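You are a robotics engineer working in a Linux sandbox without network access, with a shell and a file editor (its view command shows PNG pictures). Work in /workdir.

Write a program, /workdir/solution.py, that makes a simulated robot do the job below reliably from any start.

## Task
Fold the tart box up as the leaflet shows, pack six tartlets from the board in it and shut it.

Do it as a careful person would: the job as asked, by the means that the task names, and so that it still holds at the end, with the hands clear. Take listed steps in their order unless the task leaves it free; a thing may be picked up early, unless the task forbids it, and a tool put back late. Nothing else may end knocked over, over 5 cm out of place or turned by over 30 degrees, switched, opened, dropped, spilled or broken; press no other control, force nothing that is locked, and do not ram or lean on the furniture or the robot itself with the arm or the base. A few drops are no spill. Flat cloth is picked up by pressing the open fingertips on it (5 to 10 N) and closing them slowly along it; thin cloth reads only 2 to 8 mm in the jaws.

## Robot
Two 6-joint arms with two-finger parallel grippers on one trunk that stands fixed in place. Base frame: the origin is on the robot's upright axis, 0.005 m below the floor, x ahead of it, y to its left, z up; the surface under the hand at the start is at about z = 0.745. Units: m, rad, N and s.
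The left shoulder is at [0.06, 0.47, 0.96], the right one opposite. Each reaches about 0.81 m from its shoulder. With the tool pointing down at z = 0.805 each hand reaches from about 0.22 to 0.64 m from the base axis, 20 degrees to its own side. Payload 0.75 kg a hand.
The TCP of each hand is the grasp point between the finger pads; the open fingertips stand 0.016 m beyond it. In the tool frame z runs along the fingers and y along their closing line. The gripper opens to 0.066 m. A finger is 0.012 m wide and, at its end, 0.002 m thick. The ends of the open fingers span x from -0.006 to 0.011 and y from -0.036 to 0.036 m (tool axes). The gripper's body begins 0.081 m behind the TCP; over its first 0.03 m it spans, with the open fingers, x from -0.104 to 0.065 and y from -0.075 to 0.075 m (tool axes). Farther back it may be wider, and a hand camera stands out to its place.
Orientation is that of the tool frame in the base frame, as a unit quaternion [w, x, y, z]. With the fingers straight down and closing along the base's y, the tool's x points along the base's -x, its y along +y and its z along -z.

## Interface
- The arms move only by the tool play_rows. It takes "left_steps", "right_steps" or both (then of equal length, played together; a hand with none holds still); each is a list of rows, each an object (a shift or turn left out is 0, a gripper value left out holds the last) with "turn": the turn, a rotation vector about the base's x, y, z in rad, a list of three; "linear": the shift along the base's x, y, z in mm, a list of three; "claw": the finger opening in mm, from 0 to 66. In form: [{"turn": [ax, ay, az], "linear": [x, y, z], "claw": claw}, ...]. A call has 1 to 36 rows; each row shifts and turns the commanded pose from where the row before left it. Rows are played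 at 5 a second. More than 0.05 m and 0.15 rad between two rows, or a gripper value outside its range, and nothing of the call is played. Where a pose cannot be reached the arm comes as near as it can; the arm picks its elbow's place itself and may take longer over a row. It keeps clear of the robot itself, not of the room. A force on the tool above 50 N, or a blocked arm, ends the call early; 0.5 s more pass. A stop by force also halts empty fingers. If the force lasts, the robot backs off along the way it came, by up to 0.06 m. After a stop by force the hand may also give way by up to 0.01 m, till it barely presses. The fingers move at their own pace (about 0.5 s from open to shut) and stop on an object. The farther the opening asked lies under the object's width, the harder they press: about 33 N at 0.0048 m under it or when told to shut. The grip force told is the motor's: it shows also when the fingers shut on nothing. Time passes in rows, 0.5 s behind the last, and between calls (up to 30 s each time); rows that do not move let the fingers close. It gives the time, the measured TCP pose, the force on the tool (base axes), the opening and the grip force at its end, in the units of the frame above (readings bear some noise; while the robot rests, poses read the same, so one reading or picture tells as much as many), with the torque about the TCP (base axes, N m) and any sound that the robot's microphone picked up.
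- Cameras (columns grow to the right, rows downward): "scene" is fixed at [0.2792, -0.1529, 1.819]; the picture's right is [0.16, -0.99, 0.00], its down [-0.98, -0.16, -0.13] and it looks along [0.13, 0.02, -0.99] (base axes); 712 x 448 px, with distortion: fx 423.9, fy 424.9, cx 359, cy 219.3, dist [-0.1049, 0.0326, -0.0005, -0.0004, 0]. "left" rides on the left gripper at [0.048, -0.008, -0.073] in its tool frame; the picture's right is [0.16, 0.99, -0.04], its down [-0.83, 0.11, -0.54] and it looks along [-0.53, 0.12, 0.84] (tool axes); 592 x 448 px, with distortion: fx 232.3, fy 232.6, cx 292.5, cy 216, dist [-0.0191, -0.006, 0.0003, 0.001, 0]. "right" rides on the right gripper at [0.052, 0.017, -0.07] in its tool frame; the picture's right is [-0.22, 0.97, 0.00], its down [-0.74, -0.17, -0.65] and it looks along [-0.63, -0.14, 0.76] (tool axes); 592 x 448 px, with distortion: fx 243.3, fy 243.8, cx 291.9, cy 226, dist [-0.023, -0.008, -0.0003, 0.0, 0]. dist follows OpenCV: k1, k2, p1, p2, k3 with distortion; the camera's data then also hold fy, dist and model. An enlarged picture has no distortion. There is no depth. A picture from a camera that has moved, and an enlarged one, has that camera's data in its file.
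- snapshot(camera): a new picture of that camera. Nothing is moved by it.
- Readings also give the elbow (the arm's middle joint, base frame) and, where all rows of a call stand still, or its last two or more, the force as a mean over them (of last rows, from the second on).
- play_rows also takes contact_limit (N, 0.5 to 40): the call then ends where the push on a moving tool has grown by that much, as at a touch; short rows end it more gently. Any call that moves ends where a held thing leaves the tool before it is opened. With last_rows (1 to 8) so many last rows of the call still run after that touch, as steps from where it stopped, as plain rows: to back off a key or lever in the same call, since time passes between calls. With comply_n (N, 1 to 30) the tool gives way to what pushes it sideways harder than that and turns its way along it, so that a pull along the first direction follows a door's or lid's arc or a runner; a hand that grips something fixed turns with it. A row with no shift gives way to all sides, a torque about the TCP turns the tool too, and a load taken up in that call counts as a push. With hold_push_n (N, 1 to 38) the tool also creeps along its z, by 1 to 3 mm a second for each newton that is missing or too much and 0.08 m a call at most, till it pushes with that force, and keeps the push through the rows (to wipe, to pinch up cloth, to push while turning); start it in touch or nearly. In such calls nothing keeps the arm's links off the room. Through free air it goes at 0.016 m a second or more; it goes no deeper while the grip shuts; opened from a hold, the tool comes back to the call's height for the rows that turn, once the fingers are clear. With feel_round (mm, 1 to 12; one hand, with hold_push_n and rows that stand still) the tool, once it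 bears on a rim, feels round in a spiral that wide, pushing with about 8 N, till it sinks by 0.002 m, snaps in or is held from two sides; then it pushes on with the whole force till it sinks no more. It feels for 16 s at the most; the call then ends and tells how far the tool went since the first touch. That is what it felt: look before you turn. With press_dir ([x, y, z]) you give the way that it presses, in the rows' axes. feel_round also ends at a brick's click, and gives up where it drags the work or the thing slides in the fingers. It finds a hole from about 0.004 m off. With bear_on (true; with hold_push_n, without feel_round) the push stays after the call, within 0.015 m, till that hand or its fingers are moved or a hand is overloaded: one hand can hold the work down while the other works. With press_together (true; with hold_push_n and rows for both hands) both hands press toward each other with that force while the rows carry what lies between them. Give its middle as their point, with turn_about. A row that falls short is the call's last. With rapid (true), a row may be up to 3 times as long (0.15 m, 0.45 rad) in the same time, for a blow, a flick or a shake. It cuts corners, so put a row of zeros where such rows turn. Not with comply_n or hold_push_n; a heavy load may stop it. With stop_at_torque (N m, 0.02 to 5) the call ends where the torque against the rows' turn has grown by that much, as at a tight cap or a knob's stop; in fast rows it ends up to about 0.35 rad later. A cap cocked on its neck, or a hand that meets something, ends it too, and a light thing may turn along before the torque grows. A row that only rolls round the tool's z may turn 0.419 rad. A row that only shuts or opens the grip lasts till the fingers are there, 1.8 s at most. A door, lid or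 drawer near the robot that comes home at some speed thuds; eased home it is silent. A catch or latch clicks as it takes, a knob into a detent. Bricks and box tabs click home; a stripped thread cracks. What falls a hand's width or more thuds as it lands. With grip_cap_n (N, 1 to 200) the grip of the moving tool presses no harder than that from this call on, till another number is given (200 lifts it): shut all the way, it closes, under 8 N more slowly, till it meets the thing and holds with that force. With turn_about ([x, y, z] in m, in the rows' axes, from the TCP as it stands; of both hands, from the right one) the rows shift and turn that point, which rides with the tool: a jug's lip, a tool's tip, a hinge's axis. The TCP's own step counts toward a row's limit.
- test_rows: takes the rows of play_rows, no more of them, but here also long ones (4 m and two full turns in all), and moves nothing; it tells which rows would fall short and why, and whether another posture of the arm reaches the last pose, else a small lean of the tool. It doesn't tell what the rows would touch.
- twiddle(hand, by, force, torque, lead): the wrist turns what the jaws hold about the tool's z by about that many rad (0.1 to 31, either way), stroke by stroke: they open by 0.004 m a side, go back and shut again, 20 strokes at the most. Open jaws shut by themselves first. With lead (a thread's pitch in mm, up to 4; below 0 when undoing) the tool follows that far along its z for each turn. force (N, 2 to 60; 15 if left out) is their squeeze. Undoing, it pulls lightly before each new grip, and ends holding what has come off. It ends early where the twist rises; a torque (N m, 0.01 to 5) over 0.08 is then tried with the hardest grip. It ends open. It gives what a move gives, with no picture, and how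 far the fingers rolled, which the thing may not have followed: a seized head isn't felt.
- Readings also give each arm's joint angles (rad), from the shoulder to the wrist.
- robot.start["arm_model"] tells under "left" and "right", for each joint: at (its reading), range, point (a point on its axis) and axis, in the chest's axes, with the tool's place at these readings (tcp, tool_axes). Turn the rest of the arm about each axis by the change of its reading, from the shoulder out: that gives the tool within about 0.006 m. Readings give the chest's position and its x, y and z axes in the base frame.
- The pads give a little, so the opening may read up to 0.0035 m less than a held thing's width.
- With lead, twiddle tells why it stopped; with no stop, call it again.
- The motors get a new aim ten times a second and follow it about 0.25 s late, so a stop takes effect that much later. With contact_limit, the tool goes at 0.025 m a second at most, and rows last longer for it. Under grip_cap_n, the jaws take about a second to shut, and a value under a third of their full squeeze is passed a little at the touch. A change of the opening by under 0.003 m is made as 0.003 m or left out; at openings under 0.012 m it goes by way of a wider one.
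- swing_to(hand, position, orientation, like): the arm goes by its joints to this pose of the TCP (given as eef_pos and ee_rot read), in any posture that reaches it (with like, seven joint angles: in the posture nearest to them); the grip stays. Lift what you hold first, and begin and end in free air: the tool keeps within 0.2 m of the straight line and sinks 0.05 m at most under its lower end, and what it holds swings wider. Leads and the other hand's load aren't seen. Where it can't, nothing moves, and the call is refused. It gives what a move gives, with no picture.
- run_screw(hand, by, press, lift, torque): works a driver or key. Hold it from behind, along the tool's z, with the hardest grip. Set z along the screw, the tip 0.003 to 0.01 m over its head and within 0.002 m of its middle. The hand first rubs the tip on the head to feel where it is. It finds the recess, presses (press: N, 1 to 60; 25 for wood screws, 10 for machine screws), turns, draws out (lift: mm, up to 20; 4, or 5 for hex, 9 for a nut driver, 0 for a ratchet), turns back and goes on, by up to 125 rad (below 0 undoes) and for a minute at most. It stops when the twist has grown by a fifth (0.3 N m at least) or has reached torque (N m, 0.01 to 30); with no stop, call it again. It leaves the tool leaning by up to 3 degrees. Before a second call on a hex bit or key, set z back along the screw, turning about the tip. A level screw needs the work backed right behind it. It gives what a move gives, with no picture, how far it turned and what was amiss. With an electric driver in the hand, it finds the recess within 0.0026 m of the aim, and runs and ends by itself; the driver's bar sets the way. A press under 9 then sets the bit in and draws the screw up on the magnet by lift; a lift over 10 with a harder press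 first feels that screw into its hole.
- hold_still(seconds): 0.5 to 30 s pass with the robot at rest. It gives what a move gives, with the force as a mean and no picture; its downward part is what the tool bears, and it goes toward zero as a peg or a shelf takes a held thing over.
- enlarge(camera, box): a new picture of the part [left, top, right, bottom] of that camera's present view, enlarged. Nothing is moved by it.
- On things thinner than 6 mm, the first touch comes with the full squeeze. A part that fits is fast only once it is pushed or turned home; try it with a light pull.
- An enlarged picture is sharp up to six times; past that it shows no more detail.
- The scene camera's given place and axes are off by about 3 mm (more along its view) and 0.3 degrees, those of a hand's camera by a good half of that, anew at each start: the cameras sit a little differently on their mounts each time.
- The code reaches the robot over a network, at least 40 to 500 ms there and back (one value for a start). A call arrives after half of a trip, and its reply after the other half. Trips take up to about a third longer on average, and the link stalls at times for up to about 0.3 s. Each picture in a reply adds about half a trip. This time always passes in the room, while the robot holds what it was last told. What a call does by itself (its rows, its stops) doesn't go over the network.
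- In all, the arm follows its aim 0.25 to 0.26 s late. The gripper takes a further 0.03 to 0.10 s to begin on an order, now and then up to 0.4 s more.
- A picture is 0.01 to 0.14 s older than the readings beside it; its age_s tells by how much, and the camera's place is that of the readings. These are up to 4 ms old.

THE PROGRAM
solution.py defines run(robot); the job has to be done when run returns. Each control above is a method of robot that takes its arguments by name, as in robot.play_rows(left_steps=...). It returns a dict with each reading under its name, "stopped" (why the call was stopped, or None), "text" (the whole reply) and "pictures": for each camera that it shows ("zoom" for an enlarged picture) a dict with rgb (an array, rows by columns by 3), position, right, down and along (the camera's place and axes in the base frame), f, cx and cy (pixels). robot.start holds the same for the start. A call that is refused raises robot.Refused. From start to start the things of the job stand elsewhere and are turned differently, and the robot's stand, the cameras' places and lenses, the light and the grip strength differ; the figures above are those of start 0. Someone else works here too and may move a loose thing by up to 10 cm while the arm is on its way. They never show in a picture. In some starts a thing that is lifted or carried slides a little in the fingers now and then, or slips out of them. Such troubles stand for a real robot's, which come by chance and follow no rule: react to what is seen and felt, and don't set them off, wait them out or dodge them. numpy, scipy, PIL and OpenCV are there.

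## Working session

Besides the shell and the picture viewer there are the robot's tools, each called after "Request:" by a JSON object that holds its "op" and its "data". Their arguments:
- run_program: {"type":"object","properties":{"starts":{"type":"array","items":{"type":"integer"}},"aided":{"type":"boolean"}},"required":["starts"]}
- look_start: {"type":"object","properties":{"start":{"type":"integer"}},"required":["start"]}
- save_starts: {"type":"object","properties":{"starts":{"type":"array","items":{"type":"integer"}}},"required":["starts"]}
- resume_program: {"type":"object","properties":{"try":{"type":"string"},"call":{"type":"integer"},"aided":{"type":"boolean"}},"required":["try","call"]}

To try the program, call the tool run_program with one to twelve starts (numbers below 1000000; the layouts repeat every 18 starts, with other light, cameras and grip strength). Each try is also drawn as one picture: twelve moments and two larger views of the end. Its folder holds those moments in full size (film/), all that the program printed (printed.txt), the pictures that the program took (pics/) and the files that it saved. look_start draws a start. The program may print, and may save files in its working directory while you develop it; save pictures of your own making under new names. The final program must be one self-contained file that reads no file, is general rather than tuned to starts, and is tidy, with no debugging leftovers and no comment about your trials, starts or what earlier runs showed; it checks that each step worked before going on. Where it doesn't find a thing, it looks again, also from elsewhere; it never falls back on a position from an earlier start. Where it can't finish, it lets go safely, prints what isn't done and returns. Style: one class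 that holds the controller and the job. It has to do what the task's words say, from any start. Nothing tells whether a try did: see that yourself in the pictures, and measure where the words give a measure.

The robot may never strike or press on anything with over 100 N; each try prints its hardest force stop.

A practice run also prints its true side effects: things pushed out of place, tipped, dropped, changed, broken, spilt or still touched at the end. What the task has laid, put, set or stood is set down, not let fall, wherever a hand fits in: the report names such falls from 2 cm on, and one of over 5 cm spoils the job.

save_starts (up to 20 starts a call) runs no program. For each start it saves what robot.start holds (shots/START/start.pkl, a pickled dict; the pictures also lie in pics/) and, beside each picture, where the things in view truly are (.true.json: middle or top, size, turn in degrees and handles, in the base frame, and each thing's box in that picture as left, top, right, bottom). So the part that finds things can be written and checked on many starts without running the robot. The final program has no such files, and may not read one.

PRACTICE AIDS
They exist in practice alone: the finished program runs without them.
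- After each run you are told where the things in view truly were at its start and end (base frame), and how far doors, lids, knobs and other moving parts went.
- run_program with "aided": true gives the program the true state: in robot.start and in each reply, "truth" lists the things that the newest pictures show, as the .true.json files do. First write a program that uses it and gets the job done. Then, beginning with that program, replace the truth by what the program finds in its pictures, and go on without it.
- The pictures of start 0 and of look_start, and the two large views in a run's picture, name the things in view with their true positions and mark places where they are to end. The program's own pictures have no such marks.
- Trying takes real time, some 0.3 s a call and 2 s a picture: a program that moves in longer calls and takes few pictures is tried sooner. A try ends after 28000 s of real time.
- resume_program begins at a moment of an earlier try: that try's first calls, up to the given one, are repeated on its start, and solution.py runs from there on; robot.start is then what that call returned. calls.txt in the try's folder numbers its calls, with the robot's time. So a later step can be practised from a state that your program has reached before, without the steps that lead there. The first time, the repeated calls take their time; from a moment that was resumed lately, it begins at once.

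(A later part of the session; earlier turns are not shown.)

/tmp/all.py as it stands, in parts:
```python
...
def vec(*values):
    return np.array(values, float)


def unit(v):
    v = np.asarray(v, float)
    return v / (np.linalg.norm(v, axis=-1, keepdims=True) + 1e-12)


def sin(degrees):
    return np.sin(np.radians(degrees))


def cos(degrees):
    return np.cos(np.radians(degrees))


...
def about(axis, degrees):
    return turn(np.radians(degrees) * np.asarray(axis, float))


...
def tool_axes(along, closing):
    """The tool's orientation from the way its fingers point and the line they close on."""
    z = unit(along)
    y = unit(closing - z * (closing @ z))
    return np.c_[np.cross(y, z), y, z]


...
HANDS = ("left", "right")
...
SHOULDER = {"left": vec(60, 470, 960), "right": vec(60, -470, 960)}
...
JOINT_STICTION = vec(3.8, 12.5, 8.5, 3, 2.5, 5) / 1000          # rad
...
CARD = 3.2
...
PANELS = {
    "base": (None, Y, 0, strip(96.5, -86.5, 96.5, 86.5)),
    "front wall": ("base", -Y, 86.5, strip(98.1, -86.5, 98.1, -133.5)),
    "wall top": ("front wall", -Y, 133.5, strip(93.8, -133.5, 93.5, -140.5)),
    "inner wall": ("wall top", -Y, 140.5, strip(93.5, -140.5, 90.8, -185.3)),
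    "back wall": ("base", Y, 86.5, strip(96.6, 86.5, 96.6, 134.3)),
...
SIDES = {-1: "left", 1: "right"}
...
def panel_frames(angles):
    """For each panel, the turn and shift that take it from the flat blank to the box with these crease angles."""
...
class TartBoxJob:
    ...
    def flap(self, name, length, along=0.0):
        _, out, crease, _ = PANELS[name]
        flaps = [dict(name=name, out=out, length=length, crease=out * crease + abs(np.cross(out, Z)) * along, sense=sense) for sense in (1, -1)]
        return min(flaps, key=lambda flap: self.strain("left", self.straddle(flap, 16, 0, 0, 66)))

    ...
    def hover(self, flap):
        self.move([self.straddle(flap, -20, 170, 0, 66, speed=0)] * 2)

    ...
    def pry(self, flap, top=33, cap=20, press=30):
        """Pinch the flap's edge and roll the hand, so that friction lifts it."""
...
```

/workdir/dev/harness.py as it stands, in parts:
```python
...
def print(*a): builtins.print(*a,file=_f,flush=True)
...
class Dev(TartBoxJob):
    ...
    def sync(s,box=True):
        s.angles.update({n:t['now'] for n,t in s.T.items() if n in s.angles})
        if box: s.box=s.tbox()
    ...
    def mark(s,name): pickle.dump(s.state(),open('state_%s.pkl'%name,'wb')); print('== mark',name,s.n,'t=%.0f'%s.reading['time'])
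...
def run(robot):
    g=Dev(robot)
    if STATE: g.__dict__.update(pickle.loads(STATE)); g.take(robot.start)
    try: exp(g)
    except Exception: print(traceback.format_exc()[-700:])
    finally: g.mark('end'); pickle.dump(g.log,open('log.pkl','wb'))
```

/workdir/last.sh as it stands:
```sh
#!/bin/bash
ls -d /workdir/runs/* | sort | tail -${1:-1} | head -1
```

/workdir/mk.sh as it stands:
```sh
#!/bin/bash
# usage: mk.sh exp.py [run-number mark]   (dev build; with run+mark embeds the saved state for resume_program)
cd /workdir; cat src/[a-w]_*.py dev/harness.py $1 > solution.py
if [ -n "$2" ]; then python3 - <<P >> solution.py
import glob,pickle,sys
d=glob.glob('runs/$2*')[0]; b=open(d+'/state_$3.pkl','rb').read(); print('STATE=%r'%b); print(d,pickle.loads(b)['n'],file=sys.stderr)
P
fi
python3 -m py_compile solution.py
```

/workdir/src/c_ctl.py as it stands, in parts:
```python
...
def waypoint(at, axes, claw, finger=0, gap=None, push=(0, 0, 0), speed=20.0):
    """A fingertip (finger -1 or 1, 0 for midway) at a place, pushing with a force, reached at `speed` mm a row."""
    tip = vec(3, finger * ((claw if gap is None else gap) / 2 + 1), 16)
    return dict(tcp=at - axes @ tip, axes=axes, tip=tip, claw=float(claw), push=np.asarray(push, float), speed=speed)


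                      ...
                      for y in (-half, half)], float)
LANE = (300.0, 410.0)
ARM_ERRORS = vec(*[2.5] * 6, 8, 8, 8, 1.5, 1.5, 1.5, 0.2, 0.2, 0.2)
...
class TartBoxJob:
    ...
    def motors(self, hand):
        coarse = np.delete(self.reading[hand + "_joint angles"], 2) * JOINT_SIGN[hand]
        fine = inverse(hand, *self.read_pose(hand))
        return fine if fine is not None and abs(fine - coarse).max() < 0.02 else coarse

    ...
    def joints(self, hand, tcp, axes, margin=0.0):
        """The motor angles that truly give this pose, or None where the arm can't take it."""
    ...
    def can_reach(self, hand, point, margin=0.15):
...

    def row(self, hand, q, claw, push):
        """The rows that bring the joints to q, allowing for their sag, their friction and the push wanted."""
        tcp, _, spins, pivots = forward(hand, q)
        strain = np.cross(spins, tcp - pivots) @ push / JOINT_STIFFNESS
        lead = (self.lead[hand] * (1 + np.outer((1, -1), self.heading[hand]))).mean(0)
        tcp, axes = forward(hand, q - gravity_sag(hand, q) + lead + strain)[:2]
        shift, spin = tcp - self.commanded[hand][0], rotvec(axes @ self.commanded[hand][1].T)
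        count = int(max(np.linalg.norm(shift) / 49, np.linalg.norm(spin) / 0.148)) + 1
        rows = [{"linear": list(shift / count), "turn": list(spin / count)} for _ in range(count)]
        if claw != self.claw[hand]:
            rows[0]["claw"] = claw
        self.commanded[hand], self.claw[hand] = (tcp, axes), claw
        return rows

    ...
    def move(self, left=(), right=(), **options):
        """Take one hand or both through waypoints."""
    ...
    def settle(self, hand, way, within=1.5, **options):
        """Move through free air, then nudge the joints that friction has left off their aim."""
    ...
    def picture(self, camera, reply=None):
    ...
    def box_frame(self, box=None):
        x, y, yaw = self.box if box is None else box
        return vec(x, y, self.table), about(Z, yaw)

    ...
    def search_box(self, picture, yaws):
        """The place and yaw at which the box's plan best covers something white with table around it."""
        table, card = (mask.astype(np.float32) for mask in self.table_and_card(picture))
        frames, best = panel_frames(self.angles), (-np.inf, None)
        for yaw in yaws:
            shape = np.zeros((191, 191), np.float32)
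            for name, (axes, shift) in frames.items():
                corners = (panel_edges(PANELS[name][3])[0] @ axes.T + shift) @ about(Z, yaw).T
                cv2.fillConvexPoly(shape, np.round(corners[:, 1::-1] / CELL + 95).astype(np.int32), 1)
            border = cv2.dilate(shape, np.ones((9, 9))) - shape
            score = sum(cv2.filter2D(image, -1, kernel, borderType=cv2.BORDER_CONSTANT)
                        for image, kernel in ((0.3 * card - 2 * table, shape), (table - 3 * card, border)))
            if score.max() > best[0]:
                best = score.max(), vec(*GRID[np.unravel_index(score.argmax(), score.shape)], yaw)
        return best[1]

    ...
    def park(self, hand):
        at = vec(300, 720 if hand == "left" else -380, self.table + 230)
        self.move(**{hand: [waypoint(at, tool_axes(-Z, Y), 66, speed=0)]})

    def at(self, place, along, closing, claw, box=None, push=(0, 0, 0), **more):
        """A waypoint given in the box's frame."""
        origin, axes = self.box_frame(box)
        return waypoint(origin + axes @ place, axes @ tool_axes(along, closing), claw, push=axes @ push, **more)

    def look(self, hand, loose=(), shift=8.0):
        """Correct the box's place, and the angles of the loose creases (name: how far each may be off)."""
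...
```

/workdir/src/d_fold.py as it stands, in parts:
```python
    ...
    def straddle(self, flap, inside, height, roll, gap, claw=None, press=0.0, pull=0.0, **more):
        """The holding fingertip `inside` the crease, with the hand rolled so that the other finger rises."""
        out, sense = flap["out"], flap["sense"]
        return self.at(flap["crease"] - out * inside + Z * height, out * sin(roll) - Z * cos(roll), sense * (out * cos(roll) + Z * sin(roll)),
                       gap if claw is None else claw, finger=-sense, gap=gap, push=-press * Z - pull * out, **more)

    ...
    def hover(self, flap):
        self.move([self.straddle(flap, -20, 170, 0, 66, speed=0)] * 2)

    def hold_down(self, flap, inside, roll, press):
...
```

View /tmp/m.png

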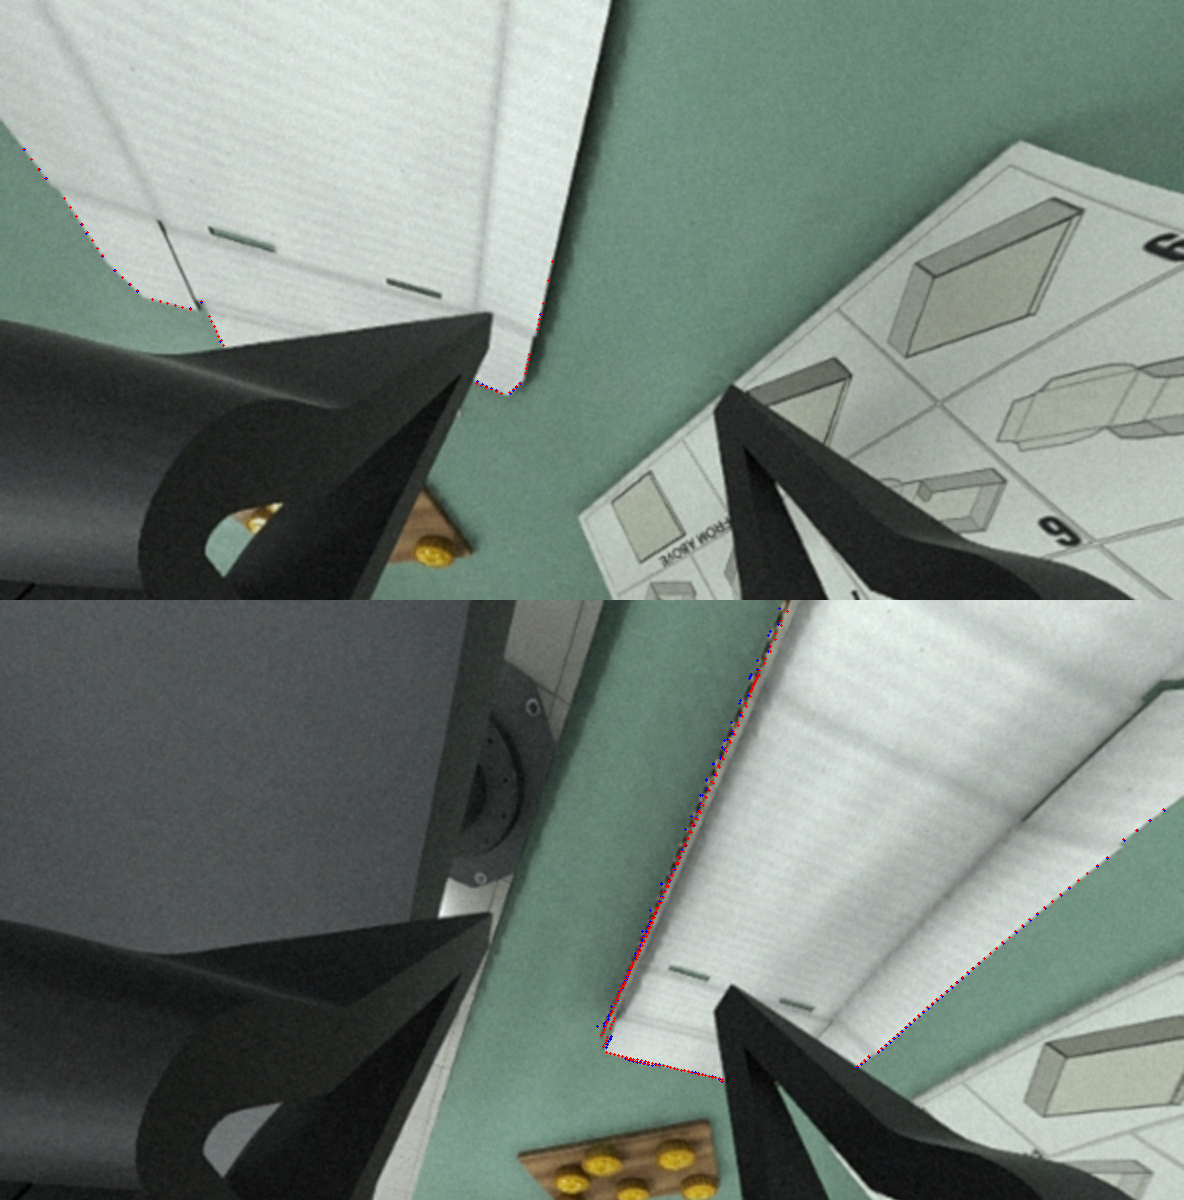

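```bash
cd /workdir
cat > src/e_front.py <<'E'

    # ---- Two-handed folds

    def reaching(self, place, lean, claw=0, **more):
        """The right hand, leaning back towards its shoulder, with one finger over the other."""
        origin, axes = self.box_frame(more.get("box"))
        ahead = unit((origin - SHOULDER["right"]) * (1, 1, 0)) @ axes
        return self.at(vec(*place), ahead * sin(lean) - Z * cos(lean), ahead, claw, **more)

    def hold_front(self, place, lean, press):
        over = vec(*place)
        self.settle("right", [self.reaching(over + Z * 90, lean, speed=0), self.reaching(over + Z * 8, lean)], within=3, grip_cap_n=200)
        self.move(right=[self.reaching(over, lean, push=-Z * press * k / 2, speed=5) for k in range(3)])

    def fold_ear(self, sign, end, far):
        name = f"{SIDES[sign]} {end} ear"
        way = []
        for angle in np.arange(-25, far + 1, 15):
            axes, shift = panel_frames({**self.angles, name: angle})[name]
            way.append(axes @ (vec(141.7 * sign, 0, -9) + PANELS[name][1] * 110) + shift - Z * 15)
        points = [self.at(place, -Z, Y, 0) for place in [way[0] + Z * 50] + way + [way[-1] + Z * 50]]
        self.move([dict(points[0], speed=0)] + points[1:], grip_cap_n=200)
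E
cat > dev/x3.py <<'E'
def exp(g):
    g.lead={h:np.outer((1,-1),JOINT_STICTION) for h in HANDS}; g.sync(False)
    g.hold_front((0,-165,CARD),25,15)
    for sg in (-1,1): g.fold_ear(sg,'front',140)
    g.move(right=[g.reaching((0,-165,90),25)]); g.park('right'); g.sync(False); g.mark('ears')
    f=g.flap('inner wall',44.8); print(f); g.hover(f); g.look('left'); g.pry(f,cap=14); g.sync(False); g.hover(f); g.look('left'); g.mark('pre')
    g.picture('scene')
E
./mk.sh dev/x3.py 029 s2
```

```text
runs/029_start12 123
```

Request:
{"op": "resume_program", "data": {"try": "029_start12", "call": 123, "aided": true}}

```text
start 12: the program ran to its end; ended at 300 s after 3 calls; force stops 0; side effects: tart box inner is still touched; tart box left front ear is still touched; picture: runs/030_start12/film.png
truly, at the start (base frame, m): tart box middle [0.401, 0.203, 0.748], turned 17.0 degrees; tartlet middle [0.444, -0.282, 0.769], turned -179.0 degrees; tart box inside top [0.4, 0.205, 0.75], turned 17.0 degrees; tartlet middle [0.501, -0.198, 0.769], turned -59.0 degrees; tartlet middle [0.411, -0.204, 0.769], turned -67.0 degrees; tartlet middle [0.58, -0.148, 0.769], turned 57.0 degrees; tartlet middle [0.498, -0.091, 0.769], turned -15.0 degrees; tartlet middle [0.424, -0.144, 0.769], turned 8.0 degrees; tart box left front ear middle [0.319, 0.06, 0.748], turned to -0.0 degrees (shut 90.0, open 0.0); board middle [0.479, -0.18, 0.753], turned -45.0 degrees; tart box left side middle [0.286, 0.168, 0.748], turned to 0.0 degrees (shut 90.0, open 0.0); tart box front wall middle [0.433, 0.098, 0.748], turned to -0.0 degrees (shut 90.0, open 0.0); tart box wall top middle [0.441, 0.072, 0.748], turned to -0.0 degrees (shut 90.0, open 0.0);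 tart box inner wall middle [0.449, 0.047, 0.748], turned to 0.0 degrees (shut 90.0, open 0.0); tart box left back ear middle [0.254, 0.272, 0.748], turned to 0.0 degrees (shut 90.0, open 0.0); tart box right front ear middle [0.549, 0.131, 0.748], turned to -0.0 degrees (shut 90.0, open 0.0)
truly, at the end (base frame, m): tart box middle [0.404, 0.206, 0.748], turned 10.0 degrees; tartlet middle [0.444, -0.282, 0.769], turned -179.0 degrees; tart box inside top [0.403, 0.208, 0.75], turned 10.0 degrees; tartlet middle [0.501, -0.198, 0.769], turned -59.0 degrees; tartlet middle [0.411, -0.204, 0.769], turned -67.0 degrees; tartlet middle [0.58, -0.148, 0.769], turned 57.0 degrees; tartlet middle [0.498, -0.091, 0.769], turned -15.0 degrees; tartlet middle [0.424, -0.144, 0.769], turned 8.0 degrees; tart box inner wall middle [0.432, 0.045, 0.748], turned to 0.1 degrees (shut 90.0, open 0.0); tart box left front ear middle [0.325, 0.078, 0.772], turned to 6.0 degrees (shut 90.0, open 0.0); tart box wall top middle [0.428, 0.071, 0.748], turned to -0.1 degrees (shut 90.0, open 0.0); tart box front wall middle [0.423, 0.098, 0.748], turned to 0.0 degrees (shut 90.0, open 0.0); tart box left side middle [0.303, 0.188, 0.771], turned to 75.9 degrees (shut 90.0, open 0.0); tart box right front ear middle [0.529, 0.114, 0.769], turned to -0.1 degrees (shut 90.0, open 0.0); tart box right side middle [0.51, 0.225, 0.769], turned to 61.3 degrees (shut 90.0, open 0.0); board middle [0.479, -0.18, 0.753], turned -45.0 degrees
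truly, parts that move: tart box left front ear turns from 90 (shut) to 0 (open) degrees: -0 at the start, -0.7 to 6 on the way, 6 at the end; tart box left side turns from 90 (shut) to 0 (open) degrees: 0 at the start, 0 to 134.5 on the way, 75.9 at the end; tart box front wall turns from 90 (shut) to 0 (open) degrees: -0 at the start, -0.1 to 0.4 on the way, 0 at the end; tart box wall top turns from 90 (shut) to 0 (open) degrees: -0 at the start, -0.1 to -0 on the way, -0.1 at the end; tart box inner wall turns from 90 (shut) to 0 (open) degrees: 0 at the start, -0.1 to 0.1 on the way, 0.1 at the end; tart box left back ear turns from 90 (shut) to 0 (open) degrees: 0 at the start, -0.6 to 0.2 on the way, -0.6 at the end; tart box right front ear turns from 90 (shut) to 0 (open) degrees: -0 at the start, -0.1 to -0 on the way, -0.1 at the end; tart box lid flap turns from 90 (shut) to 0 (open) degrees: 0 at the start, 0 to 0 on the way, 0 at the end
```

```bash
cd /workdir && cat $(./last.sh)/out.txt
```

```text
124 hold_front: R(-1.5 -164.5 11.5) F(-2 -2 2) g0.0/26 
125 hold_front: R(-2.1 -164.8 2.9) F(-10 -9 22) g0.0/26 
  !! ['left hand out of reach, approached as far as the arm can: row 20 (row 20: the arm would meet the other arm; short by 0.007 m and 0.0 rad)']
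126 fold_ear: L(-115.6 -114.0 26.1) F(-4 8 2) g0.0/24 lfe=6 ls=76
Traceback (most recent call last):
  File "solution.py", line 748, in run
    try: exp(g)
         ~~~^^^
  File "solution.py", line 754, in exp
    for sg in (-1,1): g.fold_ear(sg,'front',140)
                      ~~~~~~~~~~^^^^^^^^^^^^^^^^
  File "solution.py", line 692, in fold_ear
    self.move([dict(points[0], speed=0)] + points[1:], grip_cap_n=200)
    ~~~~~~~~~^^^^^^^^^^^^^^^^^^^^^^^^^^^^^^^^^^^^^^^^^^^^^^^^^^^^^^^^^
  File "solution.py", line 728, in move
    try: super().move(left,right,**k)
         ~~~~~~~~~~~~^^^^^^^^^^^^^^^^
  File "solution.py", line 424, in move
    raise Trouble(reply["stopped"] or "an arm fell short")
<run_path>.Trouble: an arm fell short

== mark end 126 t=300
```

```bash
cd /workdir && python3 - <<'E'
s=open('src/c_ctl.py').read()
s=s.replace("LANE = (300.0","""HAND_BALLS = np.array([(3, 0, 0, 20), (0, -25, -45, 35), (0, 25, -45, 35), (0, -55, -95, 32), (0, 0, -95, 35), (0, 55, -95, 32),
                       (-85, 0, -122, 38), (57, 0, -78, 28), (0, 0, -150, 48), (0, 0, -200, 48)], float)
LANE = (300.0""")
s=s.replace("    def row(self","""    def room(self, hand, point):
        \"\"\"How far a hand at this waypoint stays from the other hand.\"\"\"
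        tcp, axes = self.wanted[HANDS[hand == "left"]]
        own, other = point["tcp"] + HAND_BALLS[:, :3] @ point["axes"].T, tcp + HAND_BALLS[:, :3] @ axes.T
        return (np.linalg.norm(own[:, None] - other, axis=2) - HAND_BALLS[:, 3:] - HAND_BALLS[:, 3]).min()

    def best_way(self, hand, ways):
        \"\"\"Of several ways to do a thing: one within reach, clear of the other hand, with little turning of the wrist.\"\"\"
        def cost(way):
            if not all(self.can_reach(hand, point, 0.0) for point in way):
                return np.inf
            wrist = abs(self.joints(hand, way[0]["tcp"], way[0]["axes"]) - self.motors(hand)).max()
            tight = not all(self.can_reach(hand, point) for point in way)
            return 3 * wrist + 20 * tight - min(70, *(self.room(hand, point) for point in way))

        return min(ways, key=cost)

    def row(self""")
open('src/c_ctl.py','w').write(s)
s=open('src/e_front.py').read()
s=s.replace("""        points = [self.at(place, -Z, Y, 0) for place in [way[0] + Z * 50] + way + [way[-1] + Z * 50]]
""","""        points = self.best_way("left", [[self.at(place, -Z, about(Z, yaw)[0], 0) for place in [way[0] + Z * 50] + way + [way[-1] + Z * 50]]
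                                        for yaw in range(0, 360, 30)])
        print('room', [round(self.room('left', p)) for p in points])
""")
open('src/e_front.py','w').write(s)
s=open('dev/x3.py').read()
s=s.replace("""    g.hold_front((0,-165,CARD),25,15)
    for sg in (-1,1): g.fold_ear(sg,'front',140)
    g.move(right=[g.reaching((0,-165,90),25)]);""","""    for sg in (-1,1):
        g.hold_front((-45*sg,-165,CARD),25,15); g.fold_ear(sg,'front',140)
        g.move([dict(g.at(vec(0,40,140),-Z,X*1,0),speed=0)],[g.reaching((-45*sg,-165,30),25)])
   """)
open('dev/x3.py','w').write(s)
s=open('dev/harness.py').read()
s=s.replace("    except Exception: print(traceback.format_exc()[-700:])","    except Trouble as e: print('TROUBLE',e,[f.name for f in traceback.extract_tb(e.__traceback__)])\n    except Exception: print(traceback.format_exc()[-700:])")
open('dev/harness.py','w').write(s)
E
./mk.sh dev/x3.py 029 s2
```

```text
runs/029_start12 123
```

Request:
{"op": "resume_program", "data": {"try": "029_start12", "call": 123, "aided": true}}

```text
start 12: the program ran to its end; ended at 323 s after 9 calls; force stops 0; side effects: none; picture: runs/031_start12/film.png
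truly, at the start (base frame, m): tart box middle [0.401, 0.203, 0.748], turned 17.0 degrees; tartlet middle [0.444, -0.282, 0.769], turned -179.0 degrees; tart box inside top [0.4, 0.205, 0.75], turned 17.0 degrees; tartlet middle [0.501, -0.198, 0.769], turned -59.0 degrees; tartlet middle [0.411, -0.204, 0.769], turned -67.0 degrees; tartlet middle [0.58, -0.148, 0.769], turned 57.0 degrees; tartlet middle [0.498, -0.091, 0.769], turned -15.0 degrees; tartlet middle [0.424, -0.144, 0.769], turned 8.0 degrees; tart box left front ear middle [0.319, 0.06, 0.748], turned to -0.0 degrees (shut 90.0, open 0.0); board middle [0.479, -0.18, 0.753], turned -45.0 degrees; tart box left side middle [0.286, 0.168, 0.748], turned to 0.0 degrees (shut 90.0, open 0.0); tart box front wall middle [0.433, 0.098, 0.748], turned to -0.0 degrees (shut 90.0, open 0.0); tart box wall top middle [0.441, 0.072, 0.748], turned to -0.0 degrees (shut 90.0, open 0.0); tart box inner wall middle [0.449, 0.047, 0.748], turned to 0.0 degrees (shut 90.0, open 0.0); tart box left back ear middle [0.254, 0.272, 0.748], turned to 0.0 degrees (shut 90.0, open 0.0); tart box right front ear middle [0.549, 0.131, 0.748], turned to -0.0 degrees (shut 90.0, open 0.0)
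truly, at the end (base frame, m): tart box middle [0.406, 0.209, 0.748], turned 9.0 degrees; tartlet middle [0.444, -0.282, 0.769], turned -179.0 degrees; tart box inside top [0.406, 0.211, 0.75], turned 9.0 degrees; tartlet middle [0.501, -0.198, 0.769], turned -59.0 degrees; tartlet middle [0.411, -0.204, 0.769], turned -67.0 degrees; tartlet middle [0.58, -0.148, 0.769], turned 57.0 degrees; tartlet middle [0.498, -0.091, 0.769], turned -15.0 degrees; tartlet middle [0.424, -0.144, 0.769], turned 8.0 degrees; tart box left side middle [0.302, 0.192, 0.771], turned to 69.2 degrees (shut 90.0, open 0.0); tart box back wall middle [0.389, 0.318, 0.748], turned to 0.3 degrees (shut 90.0, open 0.0); tart box right side middle [0.512, 0.226, 0.77], turned to 62.9 degrees (shut 90.0, open 0.0); tart box left back ear middle [0.285, 0.301, 0.77], turned to -0.6 degrees (shut 90.0, open 0.0); tart box right back ear middle [0.494, 0.334, 0.769], turned to 0.0 degrees (shut 90.0, open 0.0); tart box right front ear middle [0.505, 0.126, 0.781], turned to 59.3 degrees (shut 90.0, open 0.0); tart box front wall middle [0.423, 0.1, 0.749], turned to -1.1 degrees (shut 90.0, open 0.0); tart box left front ear middle [0.322, 0.082, 0.772], turned to 3.6 degrees (shut 90.0, open 0.0)
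truly, parts that move: tart box left front ear turns from 90 (shut) to 0 (open) degrees: -0 at the start, -0.7 to 3.6 on the way, 3.6 at the end; tart box left side turns from 90 (shut) to 0 (open) degrees: 0 at the start, 0 to 69.2 on the way, 69.2 at the end; tart box front wall turns from 90 (shut) to 0 (open) degrees: -0 at the start, -1.4 to 0.1 on the way, -1.1 at the end; tart box wall top turns from 90 (shut) to 0 (open) degrees: -0 at the start, -0.1 to 0.4 on the way, 0.4 at the end; tart box inner wall turns from 90 (shut) to 0 (open) degrees: 0 at the start, -0.1 to 0.6 on the way, 0.5 at the end; tart box left back ear turns from 90 (shut) to 0 (open) degrees: 0 at the start, -0.6 to 0 on the way, -0.6 at the end; tart box right front ear turns from 90 (shut) to 0 (open) degrees: -0 at the start, -0.1 to 59.3 on the way, 59.3 at the end; tart box back wall turns from 90 (shut) to 0 (open) degrees: 0 at the start, 0 to 0.3 on the way, 0.3 at the end
```

```bash
cd /workdir && cat $(./last.sh)/out.txt
```

```text
124 hold_front: R(43.6 -166.5 10.2) F(-7 -7 3) g0.0/26 
125 hold_front: R(43.9 -164.9 2.6) F(-10 -12 23) g0.0/25 
room [57, 31, 25, 20, 17, 15, 16, 19, 19, 21, 24, 30, 36, 53]
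126 fold_ear: L(-85.8 -70.7 87.2) F(1 -0 -4) g0.0/23 box=(6 2 -1) lfe=4 fw=-1
127 exp: L(1.6 38.9 138.1) F(5 -5 -2) g0.0/23 R(44.8 -164.7 31.1) F(9 8 -3) g0.0/26 
128 hold_front: R(-46.7 -164.2 9.7) F(-1 -1 2) g0.0/26 
129 hold_front: R(-46.3 -163.8 3.1) F(-1 -3 19) g0.0/26 fw=0
room [97, 89, 84, 78, 71, 65, 60, 55, 52, 51, 52, 55, 59, 77]
130 fold_ear: L(97.9 -71.4 84.3) F(1 -0 -4) g0.0/23 box=(4 3 -1) fw=-1 iw=1 rfe=59 rs=63
131 exp: L(3.5 38.9 138.9) F(4 -5 -2) g0.0/23 R(-48.0 -165.9 27.1) F(0 1 -4) g0.0/26 iw=0
== mark ears 132 t=323
{'name': 'inner wall', 'out': array([-0., -1., -0.]), 'length': 44.8, 'crease': array([   0. , -140.5,    0. ]), 'sense': -1}
TROUBLE the left arm can't reach there ['run', 'exp', 'hover', 'move', 'move', 'path']
== mark end 132 t=323
```

```bash
cd /workdir && python3 - <<'E'
s=open('src/e_front.py').read()
s=s.replace("way.append(axes @ (vec(141.7 * sign, 0, -9) + PANELS[name][1] * 110) + shift - Z * 15)","way.append(axes @ (vec(138 * sign, 0, -10) + PANELS[name][1] * np.interp(angle, (45, 135), (130, 118))) + shift - Z * 20)")
s=s.replace("np.arange(-25, far + 1, 15)","np.linspace(-15, far, 12)").replace("        print('room', [round(self.room('left', p)) for p in points])\n","")
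open('src/e_front.py','w').write(s)
s=open('src/d_fold.py').read()
s=s.replace("""        self.move([self.straddle(flap, -20, 170, 0, 66, speed=0)] * 2)
""","""        below = self.straddle(flap, 16, 0, 0, 66)
        ahead = unit((below["tcp"] - SHOULDER["left"]) * (1, 1, 0))
        for lean in (0, 10, 20, 30):
            along = ahead * sin(lean) - Z * cos(lean)
            point = waypoint(below["tcp"] - along * 150, tool_axes(along, below["axes"][:, 1]), 66, speed=0)
            if self.can_reach("left", point):
                break
        self.move([point] * 2)
""")
open('src/d_fold.py','w').write(s)
E
./mk.sh dev/x3.py 029 s2
```

```text
runs/029_start12 123
```

Request:
{"op": "resume_program", "data": {"try": "029_start12", "call": 123, "aided": true}}

```text
start 12: the program ran to its end; ended at 310 s after 6 calls; force stops 0; side effects: tart box inner is still touched; picture: runs/032_start12/film.png
truly, at the start (base frame, m): tart box middle [0.401, 0.203, 0.748], turned 17.0 degrees; tartlet middle [0.444, -0.282, 0.769], turned -179.0 degrees; tart box inside top [0.4, 0.205, 0.75], turned 17.0 degrees; tartlet middle [0.501, -0.198, 0.769], turned -59.0 degrees; tartlet middle [0.411, -0.204, 0.769], turned -67.0 degrees; tartlet middle [0.58, -0.148, 0.769], turned 57.0 degrees; tartlet middle [0.498, -0.091, 0.769], turned -15.0 degrees; tartlet middle [0.424, -0.144, 0.769], turned 8.0 degrees; tart box left front ear middle [0.319, 0.06, 0.748], turned to -0.0 degrees (shut 90.0, open 0.0); board middle [0.479, -0.18, 0.753], turned -45.0 degrees; tart box left side middle [0.286, 0.168, 0.748], turned to 0.0 degrees (shut 90.0, open 0.0); tart box front wall middle [0.433, 0.098, 0.748], turned to -0.0 degrees (shut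 90.0, open 0.0); tart box wall top middle [0.441, 0.072, 0.748], turned to -0.0 degrees (shut 90.0, open 0.0); tart box inner wall middle [0.449, 0.047, 0.748], turned to 0.0 degrees (shut 90.0, open 0.0); tart box left back ear middle [0.254, 0.272, 0.748], turned to 0.0 degrees (shut 90.0, open 0.0); tart box right front ear middle [0.549, 0.131, 0.748], turned to -0.0 degrees (shut 90.0, open 0.0)
truly, at the end (base frame, m): tart box middle [0.404, 0.206, 0.748], turned 10.0 degrees; tartlet middle [0.444, -0.282, 0.769], turned -179.0 degrees; tart box inside top [0.403, 0.208, 0.75], turned 10.0 degrees; tartlet middle [0.501, -0.198, 0.769], turned -59.0 degrees; tartlet middle [0.411, -0.204, 0.769], turned -67.0 degrees; tartlet middle [0.58, -0.148, 0.769], turned 57.0 degrees; tartlet middle [0.498, -0.091, 0.769], turned -15.0 degrees; tartlet middle [0.424, -0.144, 0.769], turned 8.0 degrees; tart box inner wall middle [0.432, 0.045, 0.748], turned to 0.2 degrees (shut 90.0, open 0.0); tart box wall top middle [0.427, 0.071, 0.748], turned to -0.1 degrees (shut 90.0, open 0.0); tart box front wall middle [0.423, 0.097, 0.748], turned to -0.1 degrees (shut 90.0, open 0.0); tart box left front ear middle [0.339, 0.099, 0.781], turned to 68.3 degrees (shut 90.0, open 0.0); tart box right front ear middle [0.529, 0.114, 0.769], turned to -0.1 degrees (shut 90.0, open 0.0); tart box back wall middle [0.385, 0.315, 0.748], turned to 0.0 degrees (shut 90.0, open 0.0); tart box left side middle [0.299, 0.188, 0.769], turned to 64.3 degrees (shut 90.0, open 0.0); tart box right side middle [0.51, 0.225, 0.769], turned to 61.3 degrees (shut 90.0, open 0.0)
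truly, parts that move: tart box left front ear turns from 90 (shut) to 0 (open) degrees: -0 at the start, -0.7 to 68.4 on the way, 68.3 at the end; tart box left side turns from 90 (shut) to 0 (open) degrees: 0 at the start, 0 to 69.2 on the way, 64.3 at the end; tart box front wall turns from 90 (shut) to 0 (open) degrees: -0 at the start, -0.2 to 0.1 on the way, -0.1 at the end; tart box wall top turns from 90 (shut) to 0 (open) degrees: -0 at the start, -0.1 to -0 on the way, -0.1 at the end; tart box inner wall turns from 90 (shut) to 0 (open) degrees: 0 at the start, -0.1 to 0.2 on the way, 0.2 at the end; tart box left back ear turns from 90 (shut) to 0 (open) degrees: 0 at the start, -0.6 to 0 on the way, -0.6 at the end; tart box right front ear turns from 90 (shut) to 0 (open) degrees: -0 at the start, -0.1 to -0 on the way, -0.1 at the end; tart box back wall turns from 90 (shut) to 0 (open) degrees: 0 at the start, 0 to 0 on the way, 0 at the end
```

```bash
cd /workdir && cat $(./last.sh)/out.txt
```

```text
124 hold_front: R(43.6 -166.5 10.2) F(-7 -7 3) g0.0/26 
125 hold_front: R(43.5 -165.2 2.6) F(-14 -15 25) g0.0/25 
126 fold_ear: L(-81.1 -65.8 80.2) F(0 -1 -4) g0.0/23 lfe=68 ls=64
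127 exp: L(1.3 39.3 137.8) F(5 -5 -1) g0.0/24 R(44.7 -165.3 30.2) F(9 7 -3) g0.0/25 
128 hold_front: R(-46.1 -163.0 10.7) F(1 2 2) g0.0/26 
129 hold_front: R(-47.7 -163.4 3.1) F(1 -0 20) g0.0/26 
TROUBLE the left arm can't reach there ['run', 'exp', 'fold_ear', 'move', 'move', 'path']
== mark end 129 t=310
```

```bash
cd /workdir && python3 - <<'E'
s=open('src/e_front.py').read()
s=s.replace(" + shift - Z * 20)"," + shift)")
a=s.index("        points = self.best_way"); b=s.index("        self.move([dict(points[0]")
s=s[:a]+'''        way = [way[0] + Z * 55] + way + [way[-2] + Z * 10, way[-3] + Z * 55]
        points = self.best_way("left", [[self.at(place + along * 20, along, about(Z, yaw)[0], 0) for place in way]
                                        for along in (self.leaning("left", lean) for lean in (0, 12, 24)) for yaw in range(0, 360, 30)])
'''+s[b:]
s=s.replace("    def reaching(",'''    def leaning(self, hand, lean):
        """The way the fingers point, in the box's frame, when a hand leans back towards its shoulder."""
        origin, axes = self.box_frame()
        return unit((origin - SHOULDER[hand]) * (1, 1, 0)) @ axes * sin(lean) - Z * cos(lean)

    def reaching(''')
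s=s.replace("""        origin, axes = self.box_frame(more.get("box"))
        ahead = unit((origin - SHOULDER["right"]) * (1, 1, 0)) @ axes
        return self.at(vec(*place), ahead * sin(lean) - Z * cos(lean), ahead, claw, **more)
""","""        return self.at(vec(*place), self.leaning("right", lean), self.leaning("right", 90), claw, **more)
""")
open('src/e_front.py','w').write(s)
s=open('src/c_ctl.py').read()
s=s.replace("return 3 * wrist + 20 * tight -","return 3 * wrist + 20 * tight + 40 * np.hypot(*way[0][\"axes\"][:2, 2]) -")
open('src/c_ctl.py','w').write(s)
E
./mk.sh dev/x3.py 029 s2
```

```text
runs/029_start12 123
```

Request:
{"op": "resume_program", "data": {"try": "029_start12", "call": 123, "aided": true}}

```text
start 12: the program ran to its end; ended at 351 s after 22 calls; force stops 0; side effects: none; picture: runs/033_start12/film.png
truly, at the start (base frame, m): tart box middle [0.401, 0.203, 0.748], turned 17.0 degrees; tartlet middle [0.444, -0.282, 0.769], turned -179.0 degrees; tart box inside top [0.4, 0.205, 0.75], turned 17.0 degrees; tartlet middle [0.501, -0.198, 0.769], turned -59.0 degrees; tartlet middle [0.411, -0.204, 0.769], turned -67.0 degrees; tartlet middle [0.58, -0.148, 0.769], turned 57.0 degrees; tartlet middle [0.498, -0.091, 0.769], turned -15.0 degrees; tartlet middle [0.424, -0.144, 0.769], turned 8.0 degrees; tart box left front ear middle [0.319, 0.06, 0.748], turned to -0.0 degrees (shut 90.0, open 0.0); board middle [0.479, -0.18, 0.753], turned -45.0 degrees; tart box left side middle [0.286, 0.168, 0.748], turned to 0.0 degrees (shut 90.0, open 0.0); tart box front wall middle [0.433, 0.098, 0.748], turned to -0.0 degrees (shut 90.0, open 0.0); tart box wall top middle [0.441, 0.072, 0.748], turned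 to -0.0 degrees (shut 90.0, open 0.0); tart box inner wall middle [0.449, 0.047, 0.748], turned to 0.0 degrees (shut 90.0, open 0.0); tart box left back ear middle [0.254, 0.272, 0.748], turned to 0.0 degrees (shut 90.0, open 0.0); tart box right front ear middle [0.549, 0.131, 0.748], turned to -0.0 degrees (shut 90.0, open 0.0)
truly, at the end (base frame, m): tart box middle [0.403, 0.206, 0.748], turned 10.0 degrees; tartlet middle [0.444, -0.282, 0.769], turned -179.0 degrees; tart box inside top [0.403, 0.208, 0.75], turned 10.0 degrees; tartlet middle [0.501, -0.198, 0.769], turned -59.0 degrees; tartlet middle [0.411, -0.204, 0.769], turned -67.0 degrees; tartlet middle [0.58, -0.148, 0.769], turned 57.0 degrees; tartlet middle [0.498, -0.091, 0.769], turned -15.0 degrees; tartlet middle [0.424, -0.144, 0.769], turned 8.0 degrees; tart box inner wall middle [0.431, 0.045, 0.752], turned to 10.0 degrees (shut 90.0, open 0.0); tart box right front ear middle [0.503, 0.126, 0.781], turned to 63.9 degrees (shut 90.0, open 0.0); tart box wall top middle [0.427, 0.071, 0.748], turned to 0.2 degrees (shut 90.0, open 0.0); tart box left front ear middle [0.341, 0.1, 0.78], turned to 67.3 degrees (shut 90.0, open 0.0); tart box front wall middle [0.422, 0.098, 0.748], turned to -0.0 degrees (shut 90.0, open 0.0); tart box right side middle [0.509, 0.225, 0.769], turned to 62.2 degrees (shut 90.0, open 0.0); tart box left side middle [0.3, 0.188, 0.77], turned to 68.5 degrees (shut 90.0, open 0.0); board middle [0.479, -0.18, 0.753], turned -45.0 degrees
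truly, parts that move: tart box left front ear turns from 90 (shut) to 0 (open) degrees: -0 at the start, -0.7 to 67.4 on the way, 67.3 at the end; tart box left side turns from 90 (shut) to 0 (open) degrees: 0 at the start, 0 to 69.2 on the way, 68.5 at the end; tart box front wall turns from 90 (shut) to 0 (open) degrees: -0 at the start, -0.2 to 0.1 on the way, -0 at the end; tart box wall top turns from 90 (shut) to 0 (open) degrees: -0 at the start, -0.1 to 12.3 on the way, 0.2 at the end; tart box inner wall turns from 90 (shut) to 0 (open) degrees: 0 at the start, -0.1 to 31.6 on the way, 10 at the end; tart box left back ear turns from 90 (shut) to 0 (open) degrees: 0 at the start, -0.6 to 0 on the way, -0.6 at the end; tart box right front ear turns from 90 (shut) to 0 (open) degrees: -0 at the start, -0.1 to 63.9 on the way, 63.9 at the end; tart box back wall turns from 90 (shut) to 0 (open) degrees: 0 at the start, 0 to 0 on the way, 0 at the end
```

```bash
cd /workdir && cat $(./last.sh)/out.txt; ls $(./last.sh)/pics | tail
```

```text
124 hold_front: R(43.6 -166.5 10.2) F(-7 -7 3) g0.0/26 
125 hold_front: R(43.5 -165.2 2.6) F(-14 -15 25) g0.0/25 
126 fold_ear: L(-70.9 -85.2 90.0) F(1 -1 -4) g0.0/23 lfe=67
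127 exp: L(1.9 36.9 139.7) F(0 -1 -3) g0.0/24 R(43.6 -167.0 26.4) F(5 4 -3) g0.0/25 
128 hold_front: R(-46.8 -163.7 10.1) F(-1 0 3) g0.0/26 
129 hold_front: R(-47.0 -163.6 3.1) F(0 -1 19) g0.0/26 
130 fold_ear: L(87.3 -83.9 89.6) F(1 -1 -3) g0.0/23 rfe=64 rs=62
131 exp: L(0.8 41.0 138.9) F(2 -2 -2) g0.0/23 R(-48.6 -166.4 25.2) F(-0 -0 -3) g0.0/25 box=(1 -1 0)
== mark ears 132 t=323
{'name': 'inner wall', 'out': array([-0., -1., -0.]), 'length': 44.8, 'crease': array([   0. , -140.5,    0. ]), 'sense': -1}
134 look moved (1.5 -0.5 0.2)  sd (0.2 0.2 0.1) 157 23 box=(-1 -0 0)
139 pry: L(0.9 -124.2 2.0)(1.0 -185.6 -0.7) F(5 -14 25) g59.5/13 
140 pry: L(0.4 -123.9 1.9)(0.5 -182.4 16.1) F(9 -20 25) g58.2/11 ls=68 wt=10 iw=10
141 pry: L(0.5 -124.6 2.0)(0.6 -173.5 32.0) F(6 -18 23) g55.4/12 wt=12 iw=32
142 let_go: L(1.8 -122.3 60.5)(2.1 -190.2 60.8) F(1 -1 -4) g65.9/0 box=(-1 1 0) wt=0 iw=10
144 look moved (0.2 1.7 -0.2)  sd (0.1 0.2 0.1) 178 15 box=(-1 -1 0)
== mark pre 144 t=350
== mark end 145 t=350
157_left.json
157_left.png
170_left.json
170_left.png
181_left.json
181_left.png
182_scene.json
182_scene.png
```

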